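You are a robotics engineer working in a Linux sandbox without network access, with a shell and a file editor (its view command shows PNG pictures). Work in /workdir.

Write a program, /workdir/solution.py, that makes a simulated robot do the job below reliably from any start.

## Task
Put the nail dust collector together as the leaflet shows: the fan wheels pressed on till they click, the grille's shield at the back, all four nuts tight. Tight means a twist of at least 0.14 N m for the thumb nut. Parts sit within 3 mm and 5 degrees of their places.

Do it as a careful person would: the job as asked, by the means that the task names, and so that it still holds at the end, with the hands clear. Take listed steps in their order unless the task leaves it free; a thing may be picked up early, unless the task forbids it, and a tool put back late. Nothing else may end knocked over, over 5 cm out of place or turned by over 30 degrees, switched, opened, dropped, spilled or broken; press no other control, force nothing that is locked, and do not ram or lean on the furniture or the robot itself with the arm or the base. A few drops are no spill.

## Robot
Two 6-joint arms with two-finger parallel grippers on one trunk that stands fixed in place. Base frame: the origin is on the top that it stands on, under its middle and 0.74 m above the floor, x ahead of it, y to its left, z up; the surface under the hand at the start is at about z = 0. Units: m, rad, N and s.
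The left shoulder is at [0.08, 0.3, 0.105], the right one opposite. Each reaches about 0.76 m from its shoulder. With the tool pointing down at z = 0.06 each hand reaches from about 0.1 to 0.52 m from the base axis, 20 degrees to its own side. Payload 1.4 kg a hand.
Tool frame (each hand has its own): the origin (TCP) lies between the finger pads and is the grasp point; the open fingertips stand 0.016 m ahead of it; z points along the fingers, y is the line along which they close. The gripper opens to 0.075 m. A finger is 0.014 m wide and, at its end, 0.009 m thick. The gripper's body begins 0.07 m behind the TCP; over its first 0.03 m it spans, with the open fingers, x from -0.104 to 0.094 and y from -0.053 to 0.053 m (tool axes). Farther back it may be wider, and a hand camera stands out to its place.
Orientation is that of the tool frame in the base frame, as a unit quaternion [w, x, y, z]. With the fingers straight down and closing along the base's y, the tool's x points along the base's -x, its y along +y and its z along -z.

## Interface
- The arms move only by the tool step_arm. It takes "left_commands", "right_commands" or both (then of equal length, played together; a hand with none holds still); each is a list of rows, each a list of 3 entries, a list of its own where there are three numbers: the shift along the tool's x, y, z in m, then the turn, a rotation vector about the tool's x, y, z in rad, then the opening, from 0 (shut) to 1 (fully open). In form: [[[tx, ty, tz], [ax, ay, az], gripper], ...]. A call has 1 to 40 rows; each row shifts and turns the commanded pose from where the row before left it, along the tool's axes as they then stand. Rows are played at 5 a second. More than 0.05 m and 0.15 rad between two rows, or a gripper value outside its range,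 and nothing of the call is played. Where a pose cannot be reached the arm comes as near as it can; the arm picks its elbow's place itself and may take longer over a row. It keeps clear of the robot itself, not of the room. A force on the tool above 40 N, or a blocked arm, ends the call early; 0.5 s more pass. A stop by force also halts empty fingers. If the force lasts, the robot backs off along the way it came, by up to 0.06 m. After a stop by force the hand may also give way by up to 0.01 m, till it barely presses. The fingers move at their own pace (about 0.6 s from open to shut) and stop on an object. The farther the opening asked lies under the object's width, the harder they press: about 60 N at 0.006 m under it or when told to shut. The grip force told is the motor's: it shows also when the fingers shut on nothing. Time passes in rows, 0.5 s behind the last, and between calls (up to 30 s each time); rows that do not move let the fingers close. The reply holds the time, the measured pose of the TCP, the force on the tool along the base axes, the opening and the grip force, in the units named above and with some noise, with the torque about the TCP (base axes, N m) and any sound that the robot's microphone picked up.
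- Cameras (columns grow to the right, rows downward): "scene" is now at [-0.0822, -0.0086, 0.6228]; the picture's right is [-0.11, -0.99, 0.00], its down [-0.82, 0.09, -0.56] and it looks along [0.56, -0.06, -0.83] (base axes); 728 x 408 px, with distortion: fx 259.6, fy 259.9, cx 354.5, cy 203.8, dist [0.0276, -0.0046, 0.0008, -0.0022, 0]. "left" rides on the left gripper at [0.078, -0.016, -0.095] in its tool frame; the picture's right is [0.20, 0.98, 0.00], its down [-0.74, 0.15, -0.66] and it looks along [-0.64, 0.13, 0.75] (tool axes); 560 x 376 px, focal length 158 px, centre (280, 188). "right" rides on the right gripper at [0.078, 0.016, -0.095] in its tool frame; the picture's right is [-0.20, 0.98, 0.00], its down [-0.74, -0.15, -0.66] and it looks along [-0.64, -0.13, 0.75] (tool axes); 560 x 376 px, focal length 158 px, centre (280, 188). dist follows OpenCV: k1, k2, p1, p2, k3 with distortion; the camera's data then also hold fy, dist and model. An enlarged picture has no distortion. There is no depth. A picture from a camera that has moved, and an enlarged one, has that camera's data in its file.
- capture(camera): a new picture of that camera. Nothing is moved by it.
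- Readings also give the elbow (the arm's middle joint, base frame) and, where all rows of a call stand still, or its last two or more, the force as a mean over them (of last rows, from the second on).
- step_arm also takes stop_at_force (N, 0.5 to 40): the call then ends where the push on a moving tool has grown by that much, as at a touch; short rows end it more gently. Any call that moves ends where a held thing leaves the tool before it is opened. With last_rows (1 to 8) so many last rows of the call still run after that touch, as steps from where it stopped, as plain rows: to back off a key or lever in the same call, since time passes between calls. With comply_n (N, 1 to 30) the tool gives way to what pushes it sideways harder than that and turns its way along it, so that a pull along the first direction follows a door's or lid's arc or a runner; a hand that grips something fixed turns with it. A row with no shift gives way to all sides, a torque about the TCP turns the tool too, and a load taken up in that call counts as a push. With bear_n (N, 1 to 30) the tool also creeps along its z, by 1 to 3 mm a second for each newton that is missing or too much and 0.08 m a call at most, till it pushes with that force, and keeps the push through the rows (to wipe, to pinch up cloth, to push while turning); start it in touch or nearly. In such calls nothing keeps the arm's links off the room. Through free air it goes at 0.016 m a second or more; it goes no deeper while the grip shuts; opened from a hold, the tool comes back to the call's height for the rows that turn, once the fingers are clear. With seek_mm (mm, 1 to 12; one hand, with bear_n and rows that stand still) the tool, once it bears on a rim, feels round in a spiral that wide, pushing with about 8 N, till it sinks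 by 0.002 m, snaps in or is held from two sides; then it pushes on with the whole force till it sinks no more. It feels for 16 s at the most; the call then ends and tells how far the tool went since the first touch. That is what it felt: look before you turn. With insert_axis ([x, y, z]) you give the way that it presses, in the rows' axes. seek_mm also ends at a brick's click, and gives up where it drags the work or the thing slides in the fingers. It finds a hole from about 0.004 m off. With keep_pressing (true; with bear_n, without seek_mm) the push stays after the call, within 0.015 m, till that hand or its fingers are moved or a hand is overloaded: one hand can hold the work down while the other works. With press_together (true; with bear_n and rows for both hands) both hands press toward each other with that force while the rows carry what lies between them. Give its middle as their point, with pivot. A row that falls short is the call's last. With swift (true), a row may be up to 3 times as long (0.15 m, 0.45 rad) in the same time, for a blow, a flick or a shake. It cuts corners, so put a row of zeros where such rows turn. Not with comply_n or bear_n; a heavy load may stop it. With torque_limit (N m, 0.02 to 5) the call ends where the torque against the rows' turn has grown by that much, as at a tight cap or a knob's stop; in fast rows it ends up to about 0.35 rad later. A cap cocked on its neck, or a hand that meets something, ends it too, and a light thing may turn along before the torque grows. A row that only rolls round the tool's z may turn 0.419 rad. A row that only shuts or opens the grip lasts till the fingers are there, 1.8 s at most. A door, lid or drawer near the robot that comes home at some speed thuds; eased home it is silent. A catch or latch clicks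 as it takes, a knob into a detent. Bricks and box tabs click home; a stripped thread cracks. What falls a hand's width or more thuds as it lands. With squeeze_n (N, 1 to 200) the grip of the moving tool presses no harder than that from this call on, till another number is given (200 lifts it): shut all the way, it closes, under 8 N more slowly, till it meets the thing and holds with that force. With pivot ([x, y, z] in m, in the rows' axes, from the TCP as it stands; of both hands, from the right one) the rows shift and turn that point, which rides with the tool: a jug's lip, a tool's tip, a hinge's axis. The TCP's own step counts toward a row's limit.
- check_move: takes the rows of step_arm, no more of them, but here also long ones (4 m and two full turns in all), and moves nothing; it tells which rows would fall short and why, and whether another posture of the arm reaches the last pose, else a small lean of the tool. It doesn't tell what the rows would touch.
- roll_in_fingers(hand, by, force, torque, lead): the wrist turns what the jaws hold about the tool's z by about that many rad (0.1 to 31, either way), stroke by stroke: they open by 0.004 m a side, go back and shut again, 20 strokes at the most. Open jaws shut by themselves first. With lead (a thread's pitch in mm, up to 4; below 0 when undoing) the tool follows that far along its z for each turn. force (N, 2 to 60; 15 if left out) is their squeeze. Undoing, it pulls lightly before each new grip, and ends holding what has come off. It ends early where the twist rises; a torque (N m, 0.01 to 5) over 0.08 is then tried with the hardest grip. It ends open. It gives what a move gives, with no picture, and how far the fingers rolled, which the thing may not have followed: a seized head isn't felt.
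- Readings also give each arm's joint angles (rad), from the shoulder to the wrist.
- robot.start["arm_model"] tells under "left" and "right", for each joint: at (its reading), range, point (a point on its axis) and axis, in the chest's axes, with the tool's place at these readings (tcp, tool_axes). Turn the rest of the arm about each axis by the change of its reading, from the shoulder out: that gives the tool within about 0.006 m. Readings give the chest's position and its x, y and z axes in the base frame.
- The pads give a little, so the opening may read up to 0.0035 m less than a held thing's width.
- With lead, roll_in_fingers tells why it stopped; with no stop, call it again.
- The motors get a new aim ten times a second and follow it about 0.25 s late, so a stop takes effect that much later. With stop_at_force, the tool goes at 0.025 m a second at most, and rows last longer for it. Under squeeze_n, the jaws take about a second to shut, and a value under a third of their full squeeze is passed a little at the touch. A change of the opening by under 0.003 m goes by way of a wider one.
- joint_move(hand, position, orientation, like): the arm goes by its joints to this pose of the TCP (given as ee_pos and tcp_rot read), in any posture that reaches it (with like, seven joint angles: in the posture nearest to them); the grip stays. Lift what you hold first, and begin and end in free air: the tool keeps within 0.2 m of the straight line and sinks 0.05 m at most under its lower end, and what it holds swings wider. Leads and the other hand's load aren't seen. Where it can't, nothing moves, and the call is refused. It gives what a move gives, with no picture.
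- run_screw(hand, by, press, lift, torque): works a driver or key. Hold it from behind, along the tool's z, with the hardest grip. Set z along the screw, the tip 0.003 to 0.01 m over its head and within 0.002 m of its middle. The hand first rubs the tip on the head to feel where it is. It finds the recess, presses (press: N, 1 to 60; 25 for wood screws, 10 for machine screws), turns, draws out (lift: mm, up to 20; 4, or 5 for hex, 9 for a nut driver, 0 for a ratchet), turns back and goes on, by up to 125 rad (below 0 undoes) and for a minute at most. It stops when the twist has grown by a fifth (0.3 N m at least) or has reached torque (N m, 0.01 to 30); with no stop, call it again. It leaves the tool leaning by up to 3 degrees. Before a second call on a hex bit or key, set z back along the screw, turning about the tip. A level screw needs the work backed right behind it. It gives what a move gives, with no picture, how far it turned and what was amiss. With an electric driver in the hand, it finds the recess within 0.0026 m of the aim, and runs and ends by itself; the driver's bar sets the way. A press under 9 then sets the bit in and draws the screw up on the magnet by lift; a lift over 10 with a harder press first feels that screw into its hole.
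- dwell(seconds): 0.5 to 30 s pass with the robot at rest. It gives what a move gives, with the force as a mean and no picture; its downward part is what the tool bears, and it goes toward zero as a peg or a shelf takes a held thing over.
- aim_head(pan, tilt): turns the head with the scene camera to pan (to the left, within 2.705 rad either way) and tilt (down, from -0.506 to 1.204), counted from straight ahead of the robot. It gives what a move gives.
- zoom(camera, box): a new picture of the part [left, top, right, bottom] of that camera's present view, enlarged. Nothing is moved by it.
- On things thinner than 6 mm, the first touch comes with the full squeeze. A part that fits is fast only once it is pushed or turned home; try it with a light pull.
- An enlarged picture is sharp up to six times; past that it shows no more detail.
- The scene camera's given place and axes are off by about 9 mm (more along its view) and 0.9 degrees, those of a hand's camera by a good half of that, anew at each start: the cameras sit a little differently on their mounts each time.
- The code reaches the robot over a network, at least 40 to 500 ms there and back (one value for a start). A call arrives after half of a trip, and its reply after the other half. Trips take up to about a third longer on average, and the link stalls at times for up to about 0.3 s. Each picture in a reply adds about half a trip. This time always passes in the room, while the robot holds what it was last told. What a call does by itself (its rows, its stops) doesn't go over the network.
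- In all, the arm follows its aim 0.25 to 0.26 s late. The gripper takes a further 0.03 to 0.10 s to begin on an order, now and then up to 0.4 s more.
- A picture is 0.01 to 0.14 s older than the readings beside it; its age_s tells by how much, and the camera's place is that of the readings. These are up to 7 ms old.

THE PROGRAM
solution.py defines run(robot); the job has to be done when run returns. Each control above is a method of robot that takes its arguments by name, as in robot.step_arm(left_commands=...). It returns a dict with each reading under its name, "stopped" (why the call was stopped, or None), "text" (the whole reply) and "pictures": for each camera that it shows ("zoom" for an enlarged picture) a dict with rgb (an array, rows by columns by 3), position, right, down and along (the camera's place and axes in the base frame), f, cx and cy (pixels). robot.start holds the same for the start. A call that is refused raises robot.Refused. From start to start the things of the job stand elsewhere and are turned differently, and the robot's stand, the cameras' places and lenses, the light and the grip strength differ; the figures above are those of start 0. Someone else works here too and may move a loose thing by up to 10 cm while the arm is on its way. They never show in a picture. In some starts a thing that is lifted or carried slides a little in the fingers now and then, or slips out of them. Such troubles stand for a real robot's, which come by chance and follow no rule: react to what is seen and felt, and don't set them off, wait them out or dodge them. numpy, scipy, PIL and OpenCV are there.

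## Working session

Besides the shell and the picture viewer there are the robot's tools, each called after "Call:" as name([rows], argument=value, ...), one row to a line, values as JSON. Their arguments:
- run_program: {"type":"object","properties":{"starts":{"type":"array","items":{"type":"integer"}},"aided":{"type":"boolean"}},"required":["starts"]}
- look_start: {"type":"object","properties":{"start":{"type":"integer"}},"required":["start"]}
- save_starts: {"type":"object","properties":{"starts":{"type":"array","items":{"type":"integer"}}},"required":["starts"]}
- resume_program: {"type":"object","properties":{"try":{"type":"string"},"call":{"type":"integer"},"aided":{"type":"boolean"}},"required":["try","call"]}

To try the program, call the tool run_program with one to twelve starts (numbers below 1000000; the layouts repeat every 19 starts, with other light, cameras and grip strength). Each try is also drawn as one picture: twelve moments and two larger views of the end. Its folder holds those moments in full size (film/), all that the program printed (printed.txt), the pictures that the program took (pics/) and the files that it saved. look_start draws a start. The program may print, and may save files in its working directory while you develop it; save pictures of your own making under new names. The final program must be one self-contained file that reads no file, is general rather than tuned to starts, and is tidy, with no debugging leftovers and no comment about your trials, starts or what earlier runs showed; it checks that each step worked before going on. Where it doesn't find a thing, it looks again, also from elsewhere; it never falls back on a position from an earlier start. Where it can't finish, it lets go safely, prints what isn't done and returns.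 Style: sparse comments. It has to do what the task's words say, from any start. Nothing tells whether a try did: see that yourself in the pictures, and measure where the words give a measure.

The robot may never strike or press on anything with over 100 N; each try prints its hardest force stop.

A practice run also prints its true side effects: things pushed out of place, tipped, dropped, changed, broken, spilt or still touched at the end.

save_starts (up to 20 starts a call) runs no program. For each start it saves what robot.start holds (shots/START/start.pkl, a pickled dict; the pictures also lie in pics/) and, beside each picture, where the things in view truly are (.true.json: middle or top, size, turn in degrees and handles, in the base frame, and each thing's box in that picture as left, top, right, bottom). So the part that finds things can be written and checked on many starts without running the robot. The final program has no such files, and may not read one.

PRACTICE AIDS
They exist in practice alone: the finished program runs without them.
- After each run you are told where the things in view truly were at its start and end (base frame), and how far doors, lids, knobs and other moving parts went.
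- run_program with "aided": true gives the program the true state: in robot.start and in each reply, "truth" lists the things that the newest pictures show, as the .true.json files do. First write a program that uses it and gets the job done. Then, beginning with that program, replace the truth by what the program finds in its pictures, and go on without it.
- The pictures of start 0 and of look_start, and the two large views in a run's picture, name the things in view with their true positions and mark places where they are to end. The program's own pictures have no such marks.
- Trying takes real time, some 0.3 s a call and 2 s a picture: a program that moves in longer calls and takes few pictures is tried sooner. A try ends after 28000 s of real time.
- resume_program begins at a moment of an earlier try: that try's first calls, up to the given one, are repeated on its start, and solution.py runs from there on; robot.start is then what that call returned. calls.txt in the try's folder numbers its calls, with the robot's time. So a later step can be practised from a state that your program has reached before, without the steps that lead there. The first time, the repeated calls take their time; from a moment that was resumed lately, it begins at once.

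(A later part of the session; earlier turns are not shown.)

```bash
cd /workdir; cat src/s2_shapes.py; cat src/s7_spot.py
```

```text
# ---------------------------------------------------------------- shapes of the parts

class Shape:
    """Upright boxes (x, y, width, depth, top) and discs (x, y, diameter, top) in mm; later ones override earlier."""

    def __init__(self, *prisms, slatted=False):
        self.prisms, self.slatted = [np.array(p, float) * MM for p in prisms], slatted
        self.top = max(p[-1] for p in self.prisms)
        self.half = np.max([np.abs(p[:2]) + (p[2:4] if len(p) == 5 else p[2]) / 2 for p in self.prisms], 0)
        self.round = len(self.prisms[0]) == 4

    def height(self, xy):
        h = np.zeros(xy.shape[:-1])
        for p in self.prisms:
            dx, dy = np.abs(xy[..., 0] - p[0]), np.abs(xy[..., 1] - p[1])
            h[np.hypot(dx, dy) < p[2] / 2 if len(p) == 4 else (dx < p[2] / 2) & (dy < p[3] / 2)] = p[-1]
        return h

    @cached_property
    def grid(self):
        gx, gy = (np.arange(-h - MM, h + MM, MM / 2) for h in self.half)
        return self.height(np.stack(np.meshgrid(gx, gy, indexing='ij'), -1))

    def lookup(self, xy):
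        i = np.clip(np.rint((xy + self.half + MM) / (MM / 2)).astype(int), 0, np.array(self.grid.shape) - 1)
        return self.grid[i[..., 0], i[..., 1]]

    @cached_property
    def sole(self):
        gx, gy = (np.linspace(-h, h, int(h / .008) + 3) for h in self.half)
        xy = np.stack(np.meshgrid(gx, gy), -1).reshape(-1, 2)
        if self.round:
            xy = unit(xy) * np.abs(xy).max(1, keepdims=True)
        return np.c_[xy, np.zeros(len(xy))]

    @cached_property
    def skin(self):
        return np.vstack([self.sole, self.edges[::5, :3]])

    @staticmethod
    def upright_edge(xy, low, high):
        z = np.linspace(low, high, max(0, int((high - low) / MM)) + 2)[2:-2]
        return np.c_[np.tile(xy, (len(z), 1)), z, np.tile([0, 0, 1, 1], (len(z), 1))]

    @cached_property
    def edges(self):
        """Rows of point, direction and the height of the wall that stands on the edge (1 where none does)."""
        edges = []
        for p in self.prisms:
            if len(p) == 4:
                a = np.linspace(0, 2 * np.pi, max(24, int(2 * np.pi * p[2] / MM)), endpoint=False)
                out = np.c_[np.cos(a), np.sin(a)]
                xy = p[:2] + out * p[2] / 2
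            else:
                xy, out = [], []
                for n in np.array([[1., 0], [0, 1], [-1, 0], [0, -1]]):
                    t = n[::-1] * [-1, 1]
                    s = np.linspace(-1, 1, int(abs(t @ p[2:4]) / MM) + 2)[1:-1, None]
                    xy.append(p[:2] + (n + s * t) * p[2:4] / 2)
                    out.append(np.tile(n, (len(s), 1)))
                    corner = p[:2] + (n + t) * p[2:4] / 2
                    h = np.sort(self.height(corner + np.array([[1, 1], [1, -1], [-1, 1], [-1, -1]]) * .2 * MM))
                    edges.append(self.upright_edge(corner, *(h[2:] if h[3] - h[2] > h[1] - h[0] else h[:2])))
                xy, out = np.vstack(xy), np.vstack(out)
            inner, outer = self.height(xy - out * .2 * MM), self.height(xy + out * .2 * MM)
            wall = np.abs(inner - outer)
            ok = (wall > .1 * MM) & (inner == p[-1])
            along = np.c_[-out[:, 1], out[:, 0], 0 * wall]
            edges.append(np.c_[xy, np.maximum(inner, outer), along, np.ones(len(xy))][ok])
            edges.append(np.c_[xy, np.minimum(inner, outer), along, wall][ok])
        return np.vstack(edges)

    def outline(self, eye):
        edges = [self.edges]
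        for p in self.prisms:
            d = eye[:2] - p[:2]
            if len(p) == 4 and np.hypot(*d) > p[2]:
                for a in np.arctan2(d[1], d[0]) + np.array([1, -1]) * np.arccos(p[2] / 2 / np.hypot(*d)):
                    n = np.array([np.cos(a), np.sin(a)])
                    heights = self.lookup(p[:2] + n * (p[2] / 2 + np.array([[.45], [-.45]]) * MM))
                    edges.append(self.upright_edge(p[:2] + n * p[2] / 2, *heights))
        return np.vstack(edges)

    def solid(self, X):
        return self.lookup(X[..., :2]) > np.maximum(X[..., 2], 0) + .4 * MM

    def hides(self, P, eye, skip=1.2 * MM):
        ray = unit(eye - P) + 1e-9
        a, b = (np.r_[-self.half, 0] - P) / ray, (np.r_[self.half, self.top] - P) / ray
        near, far = np.maximum(np.minimum(a, b).max(1), skip), np.maximum(a, b).min(1)
        hit = np.flatnonzero(far > near)
        s = near[hit, None] + (far - near)[hit, None] * np.linspace(0, 1, 40) ** 1.5
        X = P[hit, None] + ray[hit, None] * s[..., None]
        hidden = np.zeros(len(P), bool)
        hidden[hit] = self.solid(X).any(1)
        return hidden


def ring(diameter, z):
    a = np.linspace(0, 2 * np.pi, 96, endpoint=False)
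    return np.c_[np.cos(a) * diameter / 2, np.sin(a) * diameter / 2, 0 * a + z, -np.sin(a), np.cos(a), 0 * a, 0 * a + 1]


def silhouette(skin, eye):
    X = (skin - eye) @ np.linalg.svd([skin.mean(0) - eye])[2].T
    hull = skin[cv2.convexHull((X[:, 1:] / X[:, :1]).astype(np.float32), returnPoints=False).ravel()]
    steps = np.roll(hull, -1, 0) - hull
    counts = (np.linalg.norm(steps, axis=1) / MM * 2).astype(int) + 1
    P = np.vstack([a + np.outer(np.arange(n) / n, step) for a, step, n in zip(hull, steps, counts)])
    return np.c_[P, np.repeat(unit(steps), counts, 0), np.ones(len(P))]


class Knob(Shape):
    """Too dark to show more than its outline, which begins at the height of its underside."""

    def __init__(self, underside, *discs):
        super().__init__(*discs)
        self.rings = np.array([ring(self.prisms[0][2], underside * MM)] + [ring(*p[2:]) for p in self.prisms])

    def outline(self, eye):
        return silhouette(np.vstack(self.rings)[:, :3], eye)


class FallenKnob(Knob):
    """Tipped over, it also shows its faces and the boss that it stood on."""
    BOSS, UNDERSIDE, BORE = 12 * MM, 4.6 * MM, 5 * MM

    def __init__(self, *discs):
        super().__init__(self.UNDERSIDE / MM, *discs)
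        self.boss = np.vstack([ring(self.BOSS, 0), ring(self.BOSS, self.UNDERSIDE)])[:, :3]
        self.skin = np.vstack([self.boss, *self.rings[..., :3]])

    def outline(self, eye):
        faces = [ring(self.BOSS, 0), ring(self.BORE, 0)] * int(eye[2] < 0) + [self.rings[-1]] * int(eye[2] > self.top)
        return np.vstack([super().outline(eye), silhouette(self.boss, eye), *faces, *self.rings[:int(eye[2] < 0)]])

    def solid(self, X):
        within = (X[..., 2] > self.UNDERSIDE + .4 * MM) | (np.hypot(X[..., 0], X[..., 1]) < self.BOSS / 2 - .4 * MM)
        return super().solid(X) & within


class Cushion(Shape):
    """A rounded block on a plate."""

    def __init__(self, plate, radii, top, powers):
        super().__init__((0, 0, 2 * radii[0], 2 * radii[1], top - 5), (0, 0, 1.8 * radii[0], 1.6 * radii[1], top))
        self.plate, self.radii, self.powers = Shape((0, 0, *plate)), np.array(radii) * MM, powers
        self.middle = (top - radii[2]) * MM * UP
        a, b = np.meshgrid(np.linspace(0, 2 * np.pi, 73), np.linspace(-1.5, 1.5, 31))
        rays = np.dstack([np.cos(a) * np.cos(b), np.sin(a) * np.cos(b), np.sin(b)]).reshape(-1, 3) * self.radii
        self.skin = self.middle + rays / self.gauge(self.middle + rays)[:, None]

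    def gauge(self, X, inset=0.):
        (x, y, z), (m, n) = np.moveaxis(np.abs(X - self.middle) / (self.radii - inset), -1, 0), self.powers
        return ((x ** m + y ** m) ** (n / m) + z ** n) ** (1 / n)

    def solid(self, X):
        return self.plate.solid(X) | (self.gauge(X, .25 * MM) < 1)

    def outline(self, eye):
        return np.vstack([self.plate.edges, silhouette(self.skin, eye)])


WELLS = [(-43.4, 29.5), (43.4, 29.5)]
STUDS = [(x, 29.5 + y) for x in (-98, 98) for y in (-36, 36)]
PINS = [*[(x, y, 4.6, 78.5) for x, y in STUDS], (-60, -57, 8, 46.4), (60, -57, 8, 46.4)]
SHAPES = {
    'case': Shape((0, -53.1, 220, 58.6, 42), (0, 29.3, 220, 106.2, 64.8), (0, 29.5, 171.5, 85.7, 41.4),
                  *[(x, y, d, z) for x, y in WELLS for d, z in ((78, 5.5), (43.1, 16.4), (36.1, 7.7))], *PINS),
    'closed': Shape((0, -53.1, 220, 58.6, 42), (0, 29.4, 220.6, 106.8, 64.8), (0, 29.4, 220, 106, 67.8),
                    (0, 29.5, 172, 86, 67.5), (0, 78.3, 100, 3.2, 92.8), *PINS),
    'motor': Shape((0, 0, 31.8, 18.6), (0, 0, 26.7, 19.7), (0, 0, 10, 19.9), (0, 0, 4.8, 27.5)),
    'wheel': Shape((0, 0, 73, 6.4), (0, 0, 70.1, 6.2), (0, 0, 23.3, 16)),
    'guard': Shape((0, 0, 169.6, 83.7, 2.8), (0, 0, 5.2, 83.7, 22)),
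    'filter': Shape((0, 0, 78.4, 83.2, 8.8), (0, 0, 74.3, 78.4, 8.6), (0, 0, 6.2, 40.3, 20.3)),
    'grille': Shape((0, 0, 220, 106, 3), (0, 0, 172, 86, 2.7), (0, 48.8, 100, 3.2, 28),
                    *[(x, y - 29.5, 6.4, 0) for x, y in STUDS] * 3, slatted=True),
    'nut': Knob(5.3, (0, 0, 21.5, 14.7), (0, 0, 20.2, 16.5)),
    'rest': Cushion((192, 41.7, 13), (98.2, 22.5, 13.2), 35.4, (6.2, 3.7)),
    'leaflet': Shape(*[(4, 4 * i, 436, 193 - 8 * i, 14.5 * i + 6) for i in range(19)]),
}
FALLEN = dict(SHAPES, nut=FallenKnob((0, 0, 21.5, 15.3), (0, 0, 19.6, 16.5)))
# The parts that may come to rest any way up.
TUMBLERS = 'motor', 'nut'


# ---------------------------------------------------------------- spotting parts by colour and silhouette

SKINS = dict(SHAPES, filter=Shape(*[(x, 0, 3, 84, 8.8) for x in (-38, 38)], *[(0, y, 79, 3, 8.8) for y in (-40.5, 40.5)],
                                  (0, 0, 6.2, 40.3, 20.3)),
             rest=Shape((0, 0, 194, 47, 11), (0, 0, 186, 42, 31)))
TABLE_MIDDLE, TABLE_RADIUS = np.array([.41, -.31]), .54
ONE_WAY = 'case', 'closed', 'grille'
WOOD = np.array([.15, .21])
MERIT = dict(case=.24, closed=.2, grille=.33, rest=.2, guard=.34, filter=.14, wheel=.2, motor=.14, nut=.14)


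def ramp(x, low, high):
    return np.clip((x - low) / (high - low), 0, 1)


def disc(radius):
    return cv2.getStructuringElement(cv2.MORPH_ELLIPSE, (2 * int(radius) + 1,) * 2)


def evidence(kind, warm, yellow, dark):
    """How much each pixel looks like the part, from log(R/G), log(G/B) and its darkness against the table."""
    gold = ramp(yellow - warm, .2, .4) * ramp(warm, 0, .1)
    black = ramp(dark, .2, .65) * ramp(-yellow, -.3, -.15) * ramp(warm, -.35, -.2)
    grey = ramp(-yellow - warm, -.3, -.16) * ramp(warm, -.25, -.15) * ramp(yellow, -.2, -.1)
    return {
        'case': lambda: grey,
        'closed': lambda: np.maximum(grey, evidence('grille', warm, yellow, dark)),
        'motor': lambda: np.maximum(gold, black),
        'gold': lambda: gold,
        'wheel': lambda: ramp(-warm - yellow, .1, .5) * ramp(-yellow, .05, .25),
        'guard': lambda: np.maximum(ramp(dark, .15, .6) * ramp(-yellow, -.35, -.15) * ramp(warm, -.2, -.1), grey * ramp(dark, 0, .2)),
        'filter': lambda: ramp(-warm, .08, .28) * ramp(yellow, -.2, 0),
        'grille': lambda: ramp(warm - .35 * yellow, .14, .25) * ramp(yellow, -.05, .07),
        'nut': lambda: black,
        'rest': lambda: np.maximum(ramp(warm - yellow, .15, .35) * ramp(-yellow, -.12, -.02), .6 * black),
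    }[kind]().astype(np.float32)


def is_wood(warm, yellow, dark):
    return (cv2.blur(yellow - warm, (3, 3)) < .12) & (warm + yellow > .15) & (dark < .6)


def hulls(shape, T):
    circle = np.linspace(0, 2 * np.pi, 20, endpoint=False)
    for p in shape.prisms:
        ring = (np.c_[np.cos(circle), np.sin(circle)] * p[2] if len(p) == 4
                else np.array([[1, 1], [1, -1], [-1, -1], [-1, 1]]) * p[2:4]) / 2 + p[:2]
        yield move(T, np.vstack([np.c_[ring, np.full(len(ring), z)] for z in (0, p[-1])]))


def top_view(view, centre, half, cell, level):
    """The picture laid out on a level plane: places, which of them are seen, and their tints against the wood."""
    xy = np.asarray(centre) + cell * np.stack(np.mgrid[-half:half + 1, -half:half + 1], -1)
    X = move(inv(view.T), np.dstack([xy, np.full(xy.shape[:2], level)]))
    u = view.project(X)
    known = view.shows(u, 0) & (X[..., 2] > .02)
    warm, yellow, light = np.moveaxis(view.sample(view.tints, u), 2, 0)
    wood = known & (np.abs(yellow - warm - .05) < .1) & (np.abs(warm - WOOD[0]) < .13)
    if wood.sum() < 100:
        return xy, known, warm, yellow, np.percentile(view.tints[..., 2], 70) - light
    size = 2 * int(.06 / cell) + 1
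    share = cv2.blur(wood.astype(np.float32), (size, size))
    local = (cv2.blur(light * wood, (size, size)) + .03 * np.median(light[wood])) / (share + .03)
    return xy, known, warm + WOOD[0] - np.median(warm[wood]), yellow + WOOD[1] - np.median(yellow[wood]), local - light


def spot(view, kind, centre, radius, count, yaws=None, floor=0.):
    """Likely places of an upright part within radius of centre, as (score, pose), the best first."""
    shape, eye = SKINS[kind], view.T[:3, 3]
    cell = np.clip(shape.half.max() / 30, .0015, .005)
    level = floor + shape.prisms[0][-1] * .6
    pad = int((np.hypot(*shape.half) + shape.top + .012) / cell)
    xy, known, *tints = top_view(view, centre, int(radius / cell) + pad, cell, level)
    E = evidence(kind, *tints)
    if kind in ('guard', 'grille', 'wheel', 'closed'):
        E = cv2.morphologyEx(E * known, cv2.MORPH_CLOSE, disc({'wheel': 3, 'guard': 2}.get(kind, 1)))
    if floor and kind == 'nut':
        E = cv2.morphologyEx(E, cv2.MORPH_OPEN, disc(2))
    E = (E * known).astype(np.float32)
    if yaws is None:
        yaws = [0] if shape.round else np.arange(0, 360 if kind in ONE_WAY else 180, 5) * DEG
    scores = []
    for yaw in yaws:
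        inside = np.zeros((2 * pad + 1,) * 2, np.uint8)
        for P in hulls(shape, flat(*centre, yaw, floor)):
            cast = eye[:2] + (P[:, :2] - eye[:2]) * (eye[2] - level) / np.maximum(eye[2] - P[:, 2:], .01)
            corners = ((cast - centre) / cell + pad)[:, ::-1] * 16
            cv2.fillConvexPoly(inside, cv2.convexHull(corners.astype(np.int32)), 1, shift=4)
        around = cv2.dilate(inside, disc(4)) - inside
        template = inside / inside.sum() - around / max(around.sum(), 1) * (2 if kind in ('nut', 'motor') else 1)
        scores.append(cv2.matchTemplate(E, template.astype(np.float32), cv2.TM_CCORR))
    best, turn = np.max(scores, 0), np.argmax(scores, 0)
    xy = xy[pad:-pad, pad:-pad]
    best[np.linalg.norm(xy - centre, axis=2) > radius] = 0
    if not floor:
        wood, seen = (cv2.blur(m.astype(np.float32), (2 * pad + 1,) * 2) for m in (known & is_wood(*tints), known))
        best *= ramp(wood / (seen + 1e-3), .05, .25)[pad:-pad, pad:-pad]
    if kind in ('motor', 'nut'):
        gold = cv2.blur(evidence('gold', *tints) * known, (19, 19))[pad:-pad, pad:-pad]
        best *= ramp(gold, .01, .08) if kind == 'motor' else ramp(-gold, -.15, -.05)
    found = []
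    while len(found) < count and best.max() > .15:
        i = np.unravel_index(best.argmax(), best.shape)
        found.append((float(best[i]), flat(*xy[i], yaws[turn[i]], floor)))
        best[np.linalg.norm(xy - xy[i], axis=2) < 1.6 * shape.half.min()] = 0
    return found


def mosaic(tiles, f=1080):
    size = (np.array([1.3, 1.08]) * f).astype(int)
    rgb = np.zeros((size[1], size[0], 3), np.uint8)
    for tile in tiles:
        k = f / tile['f']
        shift = size / 2 - .5 - k * (np.array([tile['cx'], tile['cy']]) - .5)
        cv2.warpAffine(tile['rgb'], np.c_[k * np.eye(2), shift], size.tolist(), rgb, borderMode=cv2.BORDER_TRANSPARENT)
    return View(dict(tiles[0], rgb=rgb, f=f, cx=size[0] / 2, cy=size[1] / 2))


def cover_robot(view, q):
    joints, ball = chain(q)[1], unit(np.random.default_rng(0).normal(size=(60, 3)))
    links = (([*FOOT, 0], joints[1], .04), (joints[1], joints[2], .045), (joints[2], joints[3], .055),
             ([0, 0, 0], [-.06, 0, .3], .058))
    plate = [(FOOT[0] + x, FOOT[1] + y, 0) for x in (-.042, .042) for y in (-.105, .105)]
    for points in [np.vstack([a + ball * radius, b + ball * radius]) for a, b, radius in links] + [plate]:
        X = move(inv(view.T), points)
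        if np.sum(X[:, 2] > .02) > 2:
            view.cover(X[X[:, 2] > .02])


def turned_guesses(view, kind, T):
    """A tall part's silhouette may merge with its neighbours, so other turns follow the likeliest one."""
    for turn in (0, 90, 30, -30, 60, -60):
        for flip in (0, 180) if kind in ONE_WAY else (0,):
            yaws = yaw_of(T) + (turn + flip + np.arange(-14, 15, 2)) * DEG
            found = spot(view, kind, T[:2, 3], .08, 1, yaws)
            yield found[0][1] if found else T


def find(view, kind, centre, radius, count=1, slack=1., lenience=0.):
    """Up to count parts on the table near a place, by colour and then by their edges, as (merit, pose)."""
    shape, camera, found = SHAPES[kind], inv(view.T), []
    spread = np.r_[.008, .008, np.array([.002, .004, .004]) * slack, .001 if shape.round else .06]
    candidates = spot(view, kind, centre, radius, count + 3)
    for score, T in candidates:
        if score < .65 * candidates[:count][-1][0]:
            break
        span = np.clip(shape.half.max() / 4, .008, .03) * view.f / (camera @ T)[2, 3]
        fits = []
        for guess in turned_guesses(view, kind, T) if shape.top > .025 and not shape.round else [T]:
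            fits.append(locate(view, shape, camera @ guess, spread, span, rounds=1 - shape.round))
            T, quality, _ = max(fits, key=lambda fit: fit[1])
            if quality > .55 and (kind not in ONE_WAY or len(fits) % 2 == 0) or score < candidates[0][0] and len(fits) > 1:
                break
        if .25 < quality < .6 and not shape.round:
            again = locate(view, shape, camera @ levelled(view.T @ T), spread, span)
            T, quality = again[:2] if again[1] > quality else (T, quality)
        found.append((score * quality, view.T @ T))
    best = []
    for merit, T in sorted(found, key=lambda f: -f[0]):
        if merit > MERIT[kind] * (1 - lenience) and all(apart(T, other) > 1.6 * shape.half.min() for _, other in best):
            best.append((merit, T))
    return best[:count]


def resting(shape, T, eye, ground):
    """T slid along the line of sight until the part touches what lies under it."""
    slides = np.outer(np.arange(-.1, .12, MM), unit(move(T, shape.top / 2 * UP) - eye))
    return pose(slides[np.argmax(ground.clearance(move(T, shape.skin) + slides[:, None]) < 0)]) @ T


def tumbles(kind):
    """The ways in which a fallen part may be turned about its middle."""
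    shape = SHAPES[kind]
    leans = np.arange(9) * np.pi / 8 if kind in TUMBLERS else np.arange(4) * min(.011 / shape.half.min(), .25)
    middle = pose(shape.top / 2 * UP)
    for lean in leans:
        count = max(int(14 * np.sin(lean)), 8) if 0 < lean < 3 else 1
        for way in np.arange(count) * 2 * np.pi / count:
            yield middle @ pose(R=rot(lean * rot([0, 0, way])[0])) @ inv(middle)


def find_fallen(sights, kind, near, ground, seats):
    """How a fallen part lies and how well that matches, from views paired with what may hide it in them."""
    shape = FALLEN[kind]

    def match(view, others, T, slack):
        spread = np.array([.004, .004, .004, .12, .12, .001 if shape.round else .08]) * slack
        seen, quality, _ = locate(view, shape, inv(view.T) @ T, spread, 15, others, rounds=0)
        # The longer the edges that a pose explains, the likelier it is.
        return len(view.visible(shape, seen, others)[0]) * seen[2, 3] / view.f * (quality - .25), quality, view.T @ seen

    guesses = [seat for seat in seats if apart(seat, near) < .05]
    for view, others in sights:
        _, place = max(spot(view, kind, near[:2, 3], .045, 1, floor=max(near[2, 3], MM)), default=(0, near))
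        fits = [match(view, others, resting(shape, place @ tumble, view.T[:3, 3], ground), 1) for tumble in tumbles(kind)]
        guesses += [T for _, _, T in sorted(fits, key=lambda fit: -fit[0])[:6]]
    best = -np.inf, 0, near
    for T in guesses:
        fits = [(0, 0, T)]
        for slack, (view, others) in product((.7, .25), sights):
            fits.append(match(view, others, fits[-1][2], slack))
        score, quality = np.mean([fit[:2] for fit in fits[-len(sights):]], 0)
        best = max(best, (score, quality, fits[-1][2]), key=lambda fit: fit[0])
    return best[2], best[1]


def find_stud(view, base):
    """Where a stud stands on the grille, from its grey tip against the copper, and how clearly it shows."""
    grid = np.arange(-4, 4, .15) * MM
    shifts = np.stack(np.meshgrid(grid, grid, 0), -1).reshape(-1, 3)
    T, radius = inv(view.T) @ base, 2.3 * MM
    tip = move(T, shifts + .0098 * UP)
    u = view.project(tip)
    ahead = unit(view.project(tip + T[:3, 2] * MM) - u).mean(0)
    angles = np.r_[np.linspace(-1, 1, 13), [-1, 1] * 4] * np.pi / 2
    normal = np.outer(np.cos(angles), ahead) + np.outer(np.sin(angles), ahead[::-1] * [-1, 1])
    outline = normal - np.outer(np.r_[np.zeros(13), np.repeat([.3, .6, .9, 1.2], 2)], ahead)
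    size = radius * view.f / tip[:, 2].mean()
    outer, inner = (view.sample(view.tints, u[:, None] + (outline + k * normal) * size)[..., 0] for k in (.2, -.2))
    contrast = np.clip(outer - inner, -.1, .3).mean(1)
    return base @ pose(shifts[contrast.argmax()]), contrast.max()


def find_leaflet(views, facing):
    """The leaning board whose pale outline matches best, among those that face a point."""
    corners = np.array([(-208, -91, 2), (208, -91, 2), (208, 55, 265), (-208, 55, 265), (-208, -91, 2)]) * MM
    P = np.vstack([np.linspace(a, b, 14)[1:-1] for a, b in zip(corners, corners[1:])])
    sides = unit(np.diff(corners, axis=0))
    along, inward = np.repeat(sides, 12, 0), np.repeat(np.roll(sides, -1, 0), 12, 0)

    def match(view, pale, T, shifts):
        u, ahead, inner, outer = (view.project(move(inv(view.T) @ T, P + step) + shifts @ view.T[:3, :3])
                                  for step in (0, along * MM, inward * .01, inward * -.01))
        inner, outer = view.sample(pale, inner), view.sample(pale, outer)
        edge = view.strength(u, unit(ahead - u)[..., ::-1] * [-1, 1])
        return np.where(view.shows(u), inner * (edge + 1 - outer), .4).mean(1)

    pales = []
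    for view in views:
        tint = view.tints[..., :2].sum(2)
        wood = view.project(move(inv(view.T), np.random.default_rng(0).uniform([.05, -.3, 0], [.35, 0, 0], (200, 3))))
        pales.append(ramp(np.median(view.sample(tint, wood[None])) - tint, .08, .2).astype(np.float32))
    centre = polar(.33, -1.05)
    best = 0, flat(*centre, np.arctan2(*(centre - facing)[::-1]) - np.pi / 2)
    for radius, step, turn, fine in ((.16, .008, 45, 3), (.016, .002, 4, .5)):
        T, grid = best[1], np.arange(-radius, radius, step)
        shifts = np.stack(np.meshgrid(grid, grid, 0), -1).reshape(-1, 1, 3)
        for yaw in np.arange(-turn, turn, fine) * DEG:
            score = sum(match(view, pale, T @ flat(0, 0, yaw), shifts) for view, pale in zip(views, pales))
            if score.max() > best[0]:
                best = score.max(), pose(shifts[score.argmax(), 0]) @ T @ flat(0, 0, yaw)
    return best[1]


def find_table(view, things):
    """The outline of the wooden top, kept a little inside its edges; the robot stands on it too."""
    xy, known, *tints = top_view(view, TABLE_MIDDLE, 130, .005, 0.)
    wood = cv2.morphologyEx((known & is_wood(*tints)).astype(np.uint8), cv2.MORPH_OPEN, disc(4))
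    count, labels, sizes, _ = cv2.connectedComponentsWithStats(cv2.erode(wood, disc(2)))
    points = [xy[labels == 1 + sizes[1:, cv2.CC_STAT_AREA].argmax()]] if count > 1 else []
    points += [footprint(t.shape, t.T, -.005) for t in things] + [[FOOT, FOOT * [1, -1], (-.05, -.15)]]
    return cv2.convexHull(np.vstack(points).astype(np.float32))[:, 0]
```

```bash
cd /workdir; cat src/s8_plan.py; cat src/s5_world.py; cat dev/hook.py; cat dev/e21.py; cat dev/mk.py
```

```text
# ---------------------------------------------------------------- grasps and places

TIP = .016
# Width between the pads, the point that they take (y, z), the top of what they take, and the ways they may close.
HOLDS = {
    'case': (10.4, (-18.6, 52), 65, (0, 180)),
    'motor': (32, (0, 17), 20, range(0, 360, 15)),
    'wheel': (23.3, (0, 13), 16, range(0, 360, 15)),
    'guard': (5.2, (0, 12), 22, (90, 270)),
    'filter': (6.2, (0, 15.5), 21, (90, 270)),
    'grille': (3.2, (48.8, 12), 28, (0, 180)),
    'nut': (21.5, (0, 9), 16, range(0, 360, 15)),
    'rest': (46, (0, 25), 36, (0, 180)),
}
# Places in the case, how far above its place a part first meets the case, and from how far it may slide home.
SEATS = {
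    'motor': ([(x, y, 5.4) for x, y in WELLS], 11, 2.5),
    'wheel': ([(x, y, 23) for x, y in WELLS], 10, 2),
    'guard': ([(0, 29.5, 40)], 24.8, 0),
    'filter': ([(-43.6, 29.5, 43), (43.6, 29.5, 43)], 21.8, 0),
    'grille': ([(0, 29.5, 64.8)], 14.2, 0),
    'nut': ([(x, y, 67.8) for x, y in STUDS], 11.2, 5),
    'rest': ([(0, -57, 42.8)], 8, 0),
}
# The hand's tilt that keeps the fingers' broad backs off the wells.
TILTS = {'motor': -18, 'wheel': -8}
# Where the fingertips may press to drag a part.
PRESS = {
    'motor': [(0, 0, 27.5)],
    'wheel': [(0, 0, 16)],
    'guard': [(x, 0, 2.8) for x in (-68, -35, 35, 68)],
    'filter': [(x, y, 8.8) for x in (-15, 15) for y in (-12, 0, 12)],
    'grille': [(x, 0, 3) for x in (-70, 0, 70)],
    'nut': [(0, 0, 16.4)],
    'rest': [(x, 0, 35) for x in (-60, -30, 0, 30, 60)],
}


def width_of(kind):
    return HOLDS[kind][0] * MM


def turns_of(kind, step=15):
    """The turns about its upright axis that leave a part looking the same."""
    if SHAPES[kind].round:
        return [flat(0, 0, a * DEG) for a in range(0, 360, step)]
    return [np.eye(4)] if kind in ONE_WAY else [np.eye(4), flat(0, 0, np.pi)]


def hold(kind, yaw, tilt, side=0.):
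    """The tool's pose in the part's frame."""
    y, z = np.array(HOLDS[kind][1]) * MM
    # Long parts are taken off their middle, so that the camera sees their near end.
    aside = {'grille': .024, 'rest': .016}.get(kind, 0)
    return flat(0, y, yaw, z) @ pose([-aside, 0, 0], DOWN @ rot([0, tilt, 0]) @ rot([side, 0, 0])) @ pose((.005 - TIP) * UP)


def strain(q):
    """Grows as the joints near their limits."""
    room = np.minimum(q - Q_LOW, Q_HIGH - q) / [.3, .3, .5, .15, .3, .3]
    return (np.maximum(1 - room, 0) ** 2).sum() * 2 + .15 * abs(q[5])


class Room:
    """Judges tool poses against the things that stand around."""

    def __init__(self, things, fixed, gap, margins=(.004, .008, .012)):
        self.tight = Relief(things, fixed, margins[0])
        self.wider = [Relief(things, fixed, margin, .006) for margin in margins[1:]]
        self.hand = hand_points(gap)
        self.sightline = np.linspace([0, 0, TIP], CAMERA[:3, 3], 12)

    def cost(self, T):
        q = ik(T)
        if q is None:
            return np.inf
        P, folded = arm_points(q, self.hand)[0], fold(q, self.hand)
        P[:, 2] -= .08 * np.clip(np.linalg.norm(P - T[:3, 3], axis=1) - .04, 0, .12)
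        if folded < .03 or self.tight.clearance(P) < 0:
            return np.inf
        crowded = np.mean([relief.clearance(P) < 0 for relief in self.wider]) + 70 * max(.06 - folded, 0)
        return strain(q) + 1.5 * crowded + 2 * (self.tight.clearance(move(T, self.sightline)) < 0)


def near_robot(T):
    return np.hypot(*T[:2, 3]) < .19 or reach_of(T) < .18


def ranked_holds(kind, T, room, tilts=range(-40, 41, 8), sides=(0,)):
    """Feasible holds as (cost, tool pose in the part's frame), the cheapest first."""
    options = []
    for penalty, tilt in sorted((abs(tilt - TILTS.get(kind, 0)) / 8 + 2 * (abs(tilt + 4) > 15), tilt) for tilt in tilts):
        if options and min(o[0] for o in options) < penalty - 2 and not near_robot(T):
            break
        for yaw, side in product(HOLDS[kind][3], sides):
            G = hold(kind, yaw * DEG, tilt * DEG, side * DEG)
            cost = room.cost(T @ G) + penalty + abs(side) / 8
            options += [(cost, G)] * int(cost < np.inf)
    return sorted(options, key=lambda o: o[0])


def best_turn(kind, place, G, room, step=15):
    """The cost and pose of the easiest way to set a part, held by G, at a place."""
    tool = raised(place, SEATS[kind][2] * MM)
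    return min([(room.cost(tool @ turn @ G), place @ turn) for turn in turns_of(kind, step)], key=lambda o: o[0])


def dip(q, depth):
    """The turn of the shoulder alone that lowers the tool by depth; the other joints then stay stuck where they are."""
    return SHOULDER * depth / max(reach_of(fk(q)) - .02, .1)


def lookouts(target, relief, distance, seed=0):
    """Postures from which the hand camera sees a point, as (cost, posture)."""
    random, hand, found = np.random.default_rng(seed), hand_points(OPEN), []
    facing = rot([0, 0, np.arctan2(*(target[:2] - FOOT)[::-1])])
    for side, lean, roll, u, v, far in random.uniform([-.7, -1.35, -1.9, -1, -.8, .85], [.7, .2, 1.9, 1, -.3, 1.25], (2500, 6)):
        R = facing @ rot([side, lean, 0]) @ DOWN @ rot([0, 0, roll])
        ray = CAMERA[:3, :3] @ unit([u, v, 1])
        slant = np.arccos(-R[2] @ ray)
        q = ik(pose(target - R @ (ray * far * distance + CAMERA[:3, 3]), R)) if slant < 1.05 else None
        if q is None or relief.clearance(arm_points(q, hand)[0]) < .035:
            continue
        hidden = relief.clearance(target - np.outer(np.linspace(.25, 1, 10), R @ ray * distance)) < 0
        found.append((2 * slant ** 2 + u * u + 8 * (v + .5) ** 2 + 3 * hidden + strain(q) / 3, q))
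        if len(found) == 70:
            break
    return found


def footprint(shape, T, margin=0.):
    if shape.round:
        a = np.linspace(0, 2 * np.pi, 12, endpoint=False)
        ring = np.c_[np.cos(a), np.sin(a)] * (shape.half + margin)
    else:
        ring = np.array([[1, 1], [1, -1], [-1, -1], [-1, 1]]) * (shape.half + margin)
    return move(T, np.c_[ring, np.zeros(len(ring))])[:, :2].astype(np.float32)


def overlap(a, b):
    return cv2.intersectConvexConvex(a / MM, b / MM)[0]


def inside(hull, points):
    return all(cv2.pointPolygonTest(hull, (float(x), float(y)), False) >= 0 for x, y in points)


def case_places(case, others, fixed, table):
    """Places for the case with every stud in easy reach, and the parts in the way of each; the best first."""
    options = []
    prints = [footprint(t.shape, t.T) for t in others]
    blocked = Relief([], fixed, .03)
    for reach in (.27, .29, .31, .33, .35):
        for bearing in np.arange(0, 56, 5) * DEG:
            for flip in (0, np.pi):
                for skewed in (0, -12, 12, -24, 24):
                    T = flat(*polar(reach, bearing), bearing + np.pi / 2 + flip + skewed * DEG)
                    far = max(reach_of(T @ pose([x * MM, y * MM, 0])) for x, y in STUDS)
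                    if far > .37 or not inside(table, footprint(case.shape, T)) or blocked.at(move(T, case.shape.sole)).any():
                        continue
                    area = footprint(case.shape, T, .022)
                    clash = [t for t, p in zip(others, prints) if overlap(area, p) > 0]
                    cost = (sum({'nut': 1, 'motor': 1, 'wheel': 1.3}.get(t.kind, 20) for t in clash) + abs(skewed) / 30 + abs(reach - .33) * 15
                            + abs(wrap(yaw_of(T) - yaw_of(case.T))) + (flip > 0))
                    options.append((cost, T, clash))
    return sorted(options, key=lambda o: o[0])


def free_places(thing, others, fixed, table, keep_off=()):
    """Clear places on the table for a part as (cost, pose), the best first."""
    taken = (Relief(others, fixed).map > 0).astype(np.uint8)
    outside = np.ones_like(taken)
    cv2.fillConvexPoly(outside, Relief.cell(table)[:, ::-1].astype(np.int32), 0)
    for area in keep_off:
        cv2.fillConvexPoly(taken, Relief.cell(area)[:, ::-1].astype(np.int32), 1)
    space = cv2.distanceTransform(1 - taken, cv2.DIST_L2, 3) * Relief.CELL
    space = np.minimum(space, cv2.distanceTransform(1 - outside, cv2.DIST_L2, 3) * Relief.CELL + .01) * (1 - outside)
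    options = []
    for yaw in [0] if thing.shape.round else np.arange(0, 360, 20) * DEG:
        sole = thing.shape.sole[:, :2] @ rot([0, 0, yaw])[:2, :2].T
        for reach in np.arange(.17, .52, .02):
            for bearing in np.arange(-25, 115, 1.1 / reach) * DEG:
                xy = polar(reach, bearing)
                room = space[tuple(Relief.cell(sole + xy).T)].min()
                if room > .012 and np.hypot(*xy) > .13:
                    options.append((.05 / min(room, .04) + 4 * np.linalg.norm(xy - thing.T[:2, 3])
                                    + 25 * max(abs(reach - .32) - .06, 0) + 2 * (np.hypot(*xy) < .19), xy, yaw))
    return [(cost, flat(*xy, yaw)) for cost, xy, yaw in sorted(options, key=lambda o: o[0])[:400]]


def plan_drag(thing, others, fixed, table):
    """The shift that best brings a part to where it can be gripped."""
    relief = Relief(others, fixed, .008)
    room = Room(others, fixed, width_of(thing.kind) + .025, (.008, .016))
    sole = move(thing.T, thing.shape.sole)
    options = []
    for turn in (np.arange(-80, 81, 10) if reach_of(thing.T) > .24 else np.arange(0, 360, 15)) * DEG:
        way = -rot([0, 0, bearing_of(thing.T) + turn])[0] * [1, -1, 0]
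        bumps = 0
        for length in np.arange(.02, .33, .02):
            T = pose(way * length) @ thing.T
            heights = relief.at(sole + way * length)
            if heights.max() > .045 or not inside(table, [T[:2, 3]]):
                break
            bumps += np.mean(heights > 0)
            holds = ranked_holds(thing.kind, T, room, range(-32, 33, 8)) if reach_of(T) < .62 else []
            cost = holds[0][0] if holds else 8 + 40 * max(reach_of(T) - .45, 0)
            options.append((cost + 10 * length + 60 * bumps + 3 * (bumps > 0), way * length))
            if cost < 1:
                break
    return min(options, key=lambda o: o[0]) if options else (np.inf, None)


def plan_press(thing, step, room):
    """The pose from which the shut fingertips best press on a part to drag it."""
    options = []
    for point, side, tilt, roll in product(np.array(PRESS[thing.kind]) * MM, np.array([0, 20, -20, -40, -60]) * DEG,
                                           np.arange(0, 70, 5) * DEG, (1.5, -1.5, 0)):
        touch = move(thing.T, point)
        R = rot([0, 0, bearing_of(thing.T) + side]) @ rot([0, -tilt, 0]) @ DOWN @ rot([0, 0, roll])
        T = pose(touch + (.001 + .009 * np.sin(tilt)) * UP - R[:, 2] * TIP, R)
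        q = ik(T)
        if q is not None:
            # Swung far to the right, the shoulder comes close to the leaflet.
            options.append((2 * tilt + abs(side) + (roll == 0) + 20 * np.linalg.norm(touch[:2] - FOOT)
                            + 60 * np.hypot(*point[:2]) + 15 * max(-.42 - q[0], 0), T))
    best = np.inf, None
    for cost, T in sorted(options, key=lambda o: o[0]):
        if cost < best[0]:
            best = min(best, (cost + sum(room.cost(pose(step * k) @ T) for k in (0, .5, 1)), T), key=lambda o: o[0])
    return best[1]


# ---------------------------------------------------------------- the things on the table

class Thing:
    def __init__(self, kind, T):
        self.kind, self.shape, self.T = kind, SHAPES[kind], T
        self.seat, self.fast, self.turned, self.stud = None, False, 0., None

    @property
    def astray(self):
        """Whether it is loose and does not stand level on the table."""
        return self.seat is None and (abs(self.T[2, 3]) > 1e-6 or lean_of(self.T) > .01)

    def corners(self, T=None):
        x, y = self.shape.half
        box = [(a, b, c) for a in (-x, x) for b in (-y, y) for c in (0, self.shape.top)]
        return move(self.T if T is None else T, box)


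class Relief:
    """Heights over the table, spread sideways by a margin, with headroom over the loose parts."""
    CELL, LOW, SIZE = .002, np.array([-.3, -1.]), np.array([640, 760])

    def __init__(self, things, fixed=None, margin=0., headroom=0.):
        self.map = np.zeros(self.SIZE, np.float32) if fixed is None else fixed.copy()
        for thing in things:
            corners = thing.corners()
            (i, j), (k, m) = self.cell(corners.min(0)), self.cell(corners.max(0)) + 2
            xy = self.LOW + self.CELL * np.stack(np.mgrid[i:k, j:m], -1)
            h = thing.shape.height(move(inv(levelled(thing.T)), np.dstack([xy, 0 * xy[..., 0]]))[..., :2])
            base = thing.T[2, 3] + headroom * (thing.seat is None and thing.kind != 'case')
            patch = self.map[i:k, j:m]
            patch[:] = np.maximum(patch, np.where(h > 0, h + base, 0)[:patch.shape[0], :patch.shape[1]])
        size = 2 * int(round(margin / self.CELL)) + 1
        self.map = cv2.dilate(self.map, cv2.getStructuringElement(cv2.MORPH_ELLIPSE, (size, size)))

    @classmethod
    def cell(cls, P):
        return np.clip(np.rint((P[..., :2] - cls.LOW) / cls.CELL).astype(int), 0, cls.SIZE - 1)

    def at(self, P):
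        i = self.cell(P)
        return self.map[i[..., 0], i[..., 1]]

    def clearance(self, P):
        return (P[..., 2] - self.at(P)).min(-1)


def robot_relief(arm):
    """The arm's own foot, the idle hand and the camera's pole, the last also where the controller takes it to be."""
    q = np.array([1.4, -.1, 2.1, 1.1, 1.57, 0])
    error = (move(fk(q + arm.error(q)), -.085 * UP) - move(fk(q), -.085 * UP) + STAND)[:2]
    foot, heights = FOOT + STAND[:2], np.zeros(Relief.SIZE, np.float32)
    discs = [(foot + [0, y], .04, .012) for y in (-.065, -.03, .03, .065)]
    discs += [((0, 0), .04, .1), (error, .048, .115), (foot, .045, .12), ((0, 0), .025, .7), (error, .03, .7)]
    for xy, radius, height in discs:
        cv2.circle(heights, Relief.cell(np.array(xy))[::-1].tolist(), int(radius / Relief.CELL), height, -1)
    heights[:Relief.cell(np.array([.52, 0]))[0], Relief.cell(np.array([0, .23]))[1]:] = .7
    return heights


def arm_points(q, hand):
    """Points on the hand and the links, and the shoulder's place and axis."""
    T, joints, axes = chain(q)
    links = np.vstack([np.linspace(joints[1], joints[2], 7)[3:], np.linspace(joints[2], joints[3], 6), joints[4:]])
    behind = np.cross(UP, axes[1])
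    around = [axes[1] * a + behind * b - .035 * UP for a, b in ((-.04, 0), (0, -.04), (.04, 0), (0, .04))]
    return np.vstack([move(T, hand), *[links + step for step in around]]), joints[1], axes[1]


def fold(q, hand):
    """How near the hand comes to the upper arm."""
    T, joints, _ = chain(q)
    P, upper_arm = move(T, hand) - joints[1], joints[2] - joints[1]
    return np.linalg.norm(P - np.outer(np.clip(P @ upper_arm / (upper_arm @ upper_arm), 0, 1), upper_arm), axis=1).min()


def plan_travel(start, goal, hand, things, fixed, allows, room=.018):
    """A way between two postures: the shoulder rises over the parts, and it bends round what is tall."""
    low, tight, wide = Relief(things, None, .012), Relief([], fixed, .002), Relief([], fixed, .026)
    lifts, random = np.arange(0, 1.1, .025), np.random.default_rng(0)
    # Farther back than this the elbow would near the wall behind the robot.
    farthest = min(-.7, start[1], goal[1])

    def risk(P):
        return 9 * (low.clearance(P) < room) + 9 * (tight.clearance(P) < 0) + .3 * (wide.clearance(P) < room)

    def straight(a, b):
        length = max(np.linalg.norm(fk(a)[:3, 3] - fk(b)[:3, 3]) / .015, np.abs(b - a).max() / .08)
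        return np.linspace(a, b, int(length) + 2)

    def least_lift(q):
        P, pivot, axis = arm_points(q, hand)
        turns = np.array([rot(-axis * lift).T for lift in lifts])
        return lifts[np.argmin(lifts + risk((P - pivot) @ turns + pivot))]

    def lifted(line):
        # The shoulder's angle follows the hull of its limits, so the arm rises once and comes down once.
        limit = line[:, 1] - [least_lift(q) for q in line]
        limit = np.minimum(limit, np.minimum(np.r_[limit[1:], limit[-1]], np.r_[limit[0], limit[:-1]]) + .01)
        hull = [0]
        while hull[-1] < len(line) - 1:
            i = hull[-1]
            hull.append(i + 1 + int(np.argmin((limit[i + 1:] - limit[i]) / np.arange(1, len(line) - i))))
        line[:, 1] = np.maximum(np.interp(np.arange(len(line)), hull, limit[hull]), farthest)
        return line

    best = np.inf, np.inf, None
    for attempt in range(40):
        via = start + (goal - start) * random.uniform(-.1, 1.1, 6) + random.normal(size=6) * .007 * attempt
        via = np.clip(via, Q_LOW + .05, Q_HIGH - .05)
        line = lifted(np.vstack([straight(start, via), straight(via, goal)[1:]]) if attempt else straight(start, goal))
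        danger = sum(risk(arm_points(q, hand)[0]) + 100 * max(.04 - fold(q, hand), 0) for q in line)
        if danger + .05 * len(line) < best[0] and danger < 40:
            danger += 12 * (not allows(line))
            best = min(best, (danger + .05 * len(line), danger, line), key=lambda o: o[0])
        if best[1] < .06 * attempt + .01:
            break
    return best[2] if best[1] < 40 else None


import pickle as _pickle, time as _time, base64 as _b64, zlib as _zlib, traceback as _tb
np.set_printoptions(precision=1, suppress=True, linewidth=200)
MMDEG = np.repeat([MM, DEG], 3)
class Logged:
    def __init__(s, robot, n=0):
        s._r = robot; s.start = robot.start; s.Refused = robot.Refused; s.n = n; s.clock = 0; s.log = []
    def __getattr__(s, name):
        f = getattr(s._r, name)
        def g(**k):
            s.n += 1
            if s.clock > DEV.get('limit', 3400): raise KeyboardInterrupt
            r = f(**k); s.clock = r.get('clock', s.clock)
            s.log.append((s.n, name, k, {a: b for a, b in r.items() if a != 'pictures'}))
            if r.get('stopped'): note('STOPPED', name, r['stopped'])
            for line in r['text'].split('\n'):
                if 'thud' in line or 'crack' in line: note('HEARD', line)
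            return r
        return g
_L = None
_file = open('log.txt', 'w')
_count = [0]
def note(*a, pic=None):
    tag = ''
    if pic:
        view, shape, T = pic; im = view.rgb.copy(); _count[0] += 1
        im[(view.mask > 0) & (cv2.erode(view.mask, np.ones((3, 3))) == 0)] = (0, 255, 255)
        try:
            for p in view.visible(shape, T, (), 5)[1]: cv2.circle(im, tuple(np.rint(p * 16).astype(int)), 9, (255, 0, 0), -1, cv2.LINE_AA, 4)
        except Exception: pass
        tag = f'#{_count[0]}'; cv2.imwrite(f'o{_count[0]:03d}.jpg', im[..., ::-1], [cv2.IMWRITE_JPEG_QUALITY, 90])
        if DEV.get('views', 1): _views.append((_count[0], _L.n, view.T, view.f, view.centre, T, _job and _job.arm.gap, _job and _job.arm.mount))
    print(f'{_L.n} {_L.clock:.0f}s', *a, tag, file=_file, flush=True)
_views = []
_job = None
def checkpoint(job):
    robot = job.robot; job.robot = job.arm.robot = None; reply = job.arm.reply; job.arm.reply = {k: v for k, v in reply.items() if k != 'pictures'}
    def plain(o, seen):
        if isinstance(o, (Eyes, Arm, Calibration, Thing)):
            if id(o) in seen: return ('@ref', seen[id(o)])
            seen[id(o)] = len(seen); k = seen[id(o)]
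            return ('@obj', type(o).__name__, k, {a: plain(b, seen) for a, b in o.__dict__.items() if a != 'shape'})
        if isinstance(o, list): return [plain(x, seen) for x in o]
        if isinstance(o, dict): return {a: plain(b, seen) for a, b in o.items()}
        return o
    whole = {k: (v if k != 'rgb' else v * 0) for k, v in robot.start['pictures']['right'].items()}
    open(f'state{_L.n}.z', 'wb').write(_zlib.compress(_pickle.dumps((_L.n, plain(job, {}), whole)), 9))
    job.robot = job.arm.robot = robot
    note('CHECKPOINT', len(job.seated))
    if 13 - len(job.todo()) >= DEV.get('until', 99): raise KeyboardInterrupt
def _restore(o, seen):
    if isinstance(o, tuple) and o and isinstance(o[0], str) and o[0] == '@ref': return seen[o[1]]
    if isinstance(o, tuple) and o and isinstance(o[0], str) and o[0] == '@obj':
        x = seen[o[2]] = object.__new__(globals()[o[1]])
        for a, b in o[3].items(): setattr(x, a, _restore(b, seen))
        if o[1] == 'Thing': x.shape = SHAPES[x.kind]
        return x
    if isinstance(o, list): return [_restore(x, seen) for x in o]
    if isinstance(o, dict): return {a: _restore(b, seen) for a, b in o.items()}
    return o
def run(robot):
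    global _L, _job
    t = _time.time(); _L = Logged(robot)
    if DEV.get('state'):
        _L.n, state, whole = _pickle.loads(_zlib.decompress(_b64.b64decode(DEV['state'])))
        _L.start = dict(robot.start, pictures={'right': whole})
        _job = _restore(state, {}); _job.robot = _job.arm.robot = _L; _job.calibration.apply()
        _job.arm.heard = ''
        if not hasattr(_job, 'troubles'): _job.troubles, _job.random, _job.source = 0, np.random.default_rng(0), None
        _job.__dict__.setdefault('ghosts', []); _job.__dict__.setdefault('refused', [])
        for x in _job.things: x.__dict__.setdefault('stud', None)
        if not hasattr(_job, 'ready'):
            _job.ready = True
            for x in _job.things: x.fast = x.seat is not None; x.turned = 0.
    else:
        _job = Job(_L)
    try: (experiment if 'experiment' in globals() else Job.work)(_job)
    except KeyboardInterrupt: pass
    except Exception:
        note(_tb.format_exc()); print(_tb.format_exc()[-300:])
    finally:
        _pickle.dump((_L.log, _views), open('log.pkl', 'wb')); note('real', round(_time.time() - t), 'cpu', round(_time.process_time()))


def experiment(job):
    global ORDER
    random = np.random.default_rng(int(job.robot.start['pictures']['scene']['rgb'].astype(np.int64).sum()))
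    plans = [[('motor', 0), ('motor', 1), ('wheel', 0), ('wheel', 1)]] * 2 + [[('grille', 0)] + [('nut', i) for i in range(4)]] * 3
    plans += [[('guard', 0), ('filter', 0), ('filter', 1)], [('grille', 0), ('rest', 0), ('nut', 0)]]
    ORDER = plans[random.integers(len(plans))]
    drops = set(ORDER) - ({('grille', 0)} if len(ORDER) == 5 else set())
    note('SCENARIO', ORDER)
    plain_travel, plain_insert, armed = Job.travel, Job.insert, []
    def insert(self, seat, index):
        if (self.held.kind, index) in drops:
            drops.remove((self.held.kind, index)); armed.append(1)
        return plain_insert(self, seat, index)
    def travel(self, goal):
        if armed and self.held is not None:
            armed.clear(); arm = self.arm
            path = plan_travel(arm.target, goal, self.hand(), self.others(), self.fixed, arm.allows_path)
            area = footprint(self.case.shape, self.case.T, .02)
            over = [i for i, q in enumerate(path) if i and inside(cv2.convexHull(area), [(fk(q) @ inv(self.grip))[:2, 3]])]
            arm.follow(list(path[:random.choice(over) + 1]))
            note('DROP', self.held.kind, (inv(self.case.T) @ arm.tool @ inv(self.grip))[:3, 3] / MM, (arm.tool @ inv(self.grip))[:3, 3] / MM)
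            arm.grip(width_of(self.held.kind) + .008); arm.shift(UP * .02); arm.grip(0)
            raise Trouble('dropped for a test')
        return plain_travel(self, goal)
    Job.travel, Job.insert, Job.tighten = travel, insert, lambda self, nut: None
    job.work()
import sys,glob,base64
DEV={};extra=''
for a in sys.argv[1:]:
    k,v=a.split('=')
    if k=='state': DEV[k]=base64.b64encode(open(v,'rb').read()).decode()
    elif k=='exp': extra=open(v).read()
    else: DEV[k]=eval(v)
s=''.join(open(f).read() for f in sorted(glob.glob('/workdir/src/[st][1-9]*.py')))
open('/workdir/solution.py','w').write(s+f'\n\nDEV = {DEV!r}\n'+open('/workdir/dev/hook.py').read()+extra)
```

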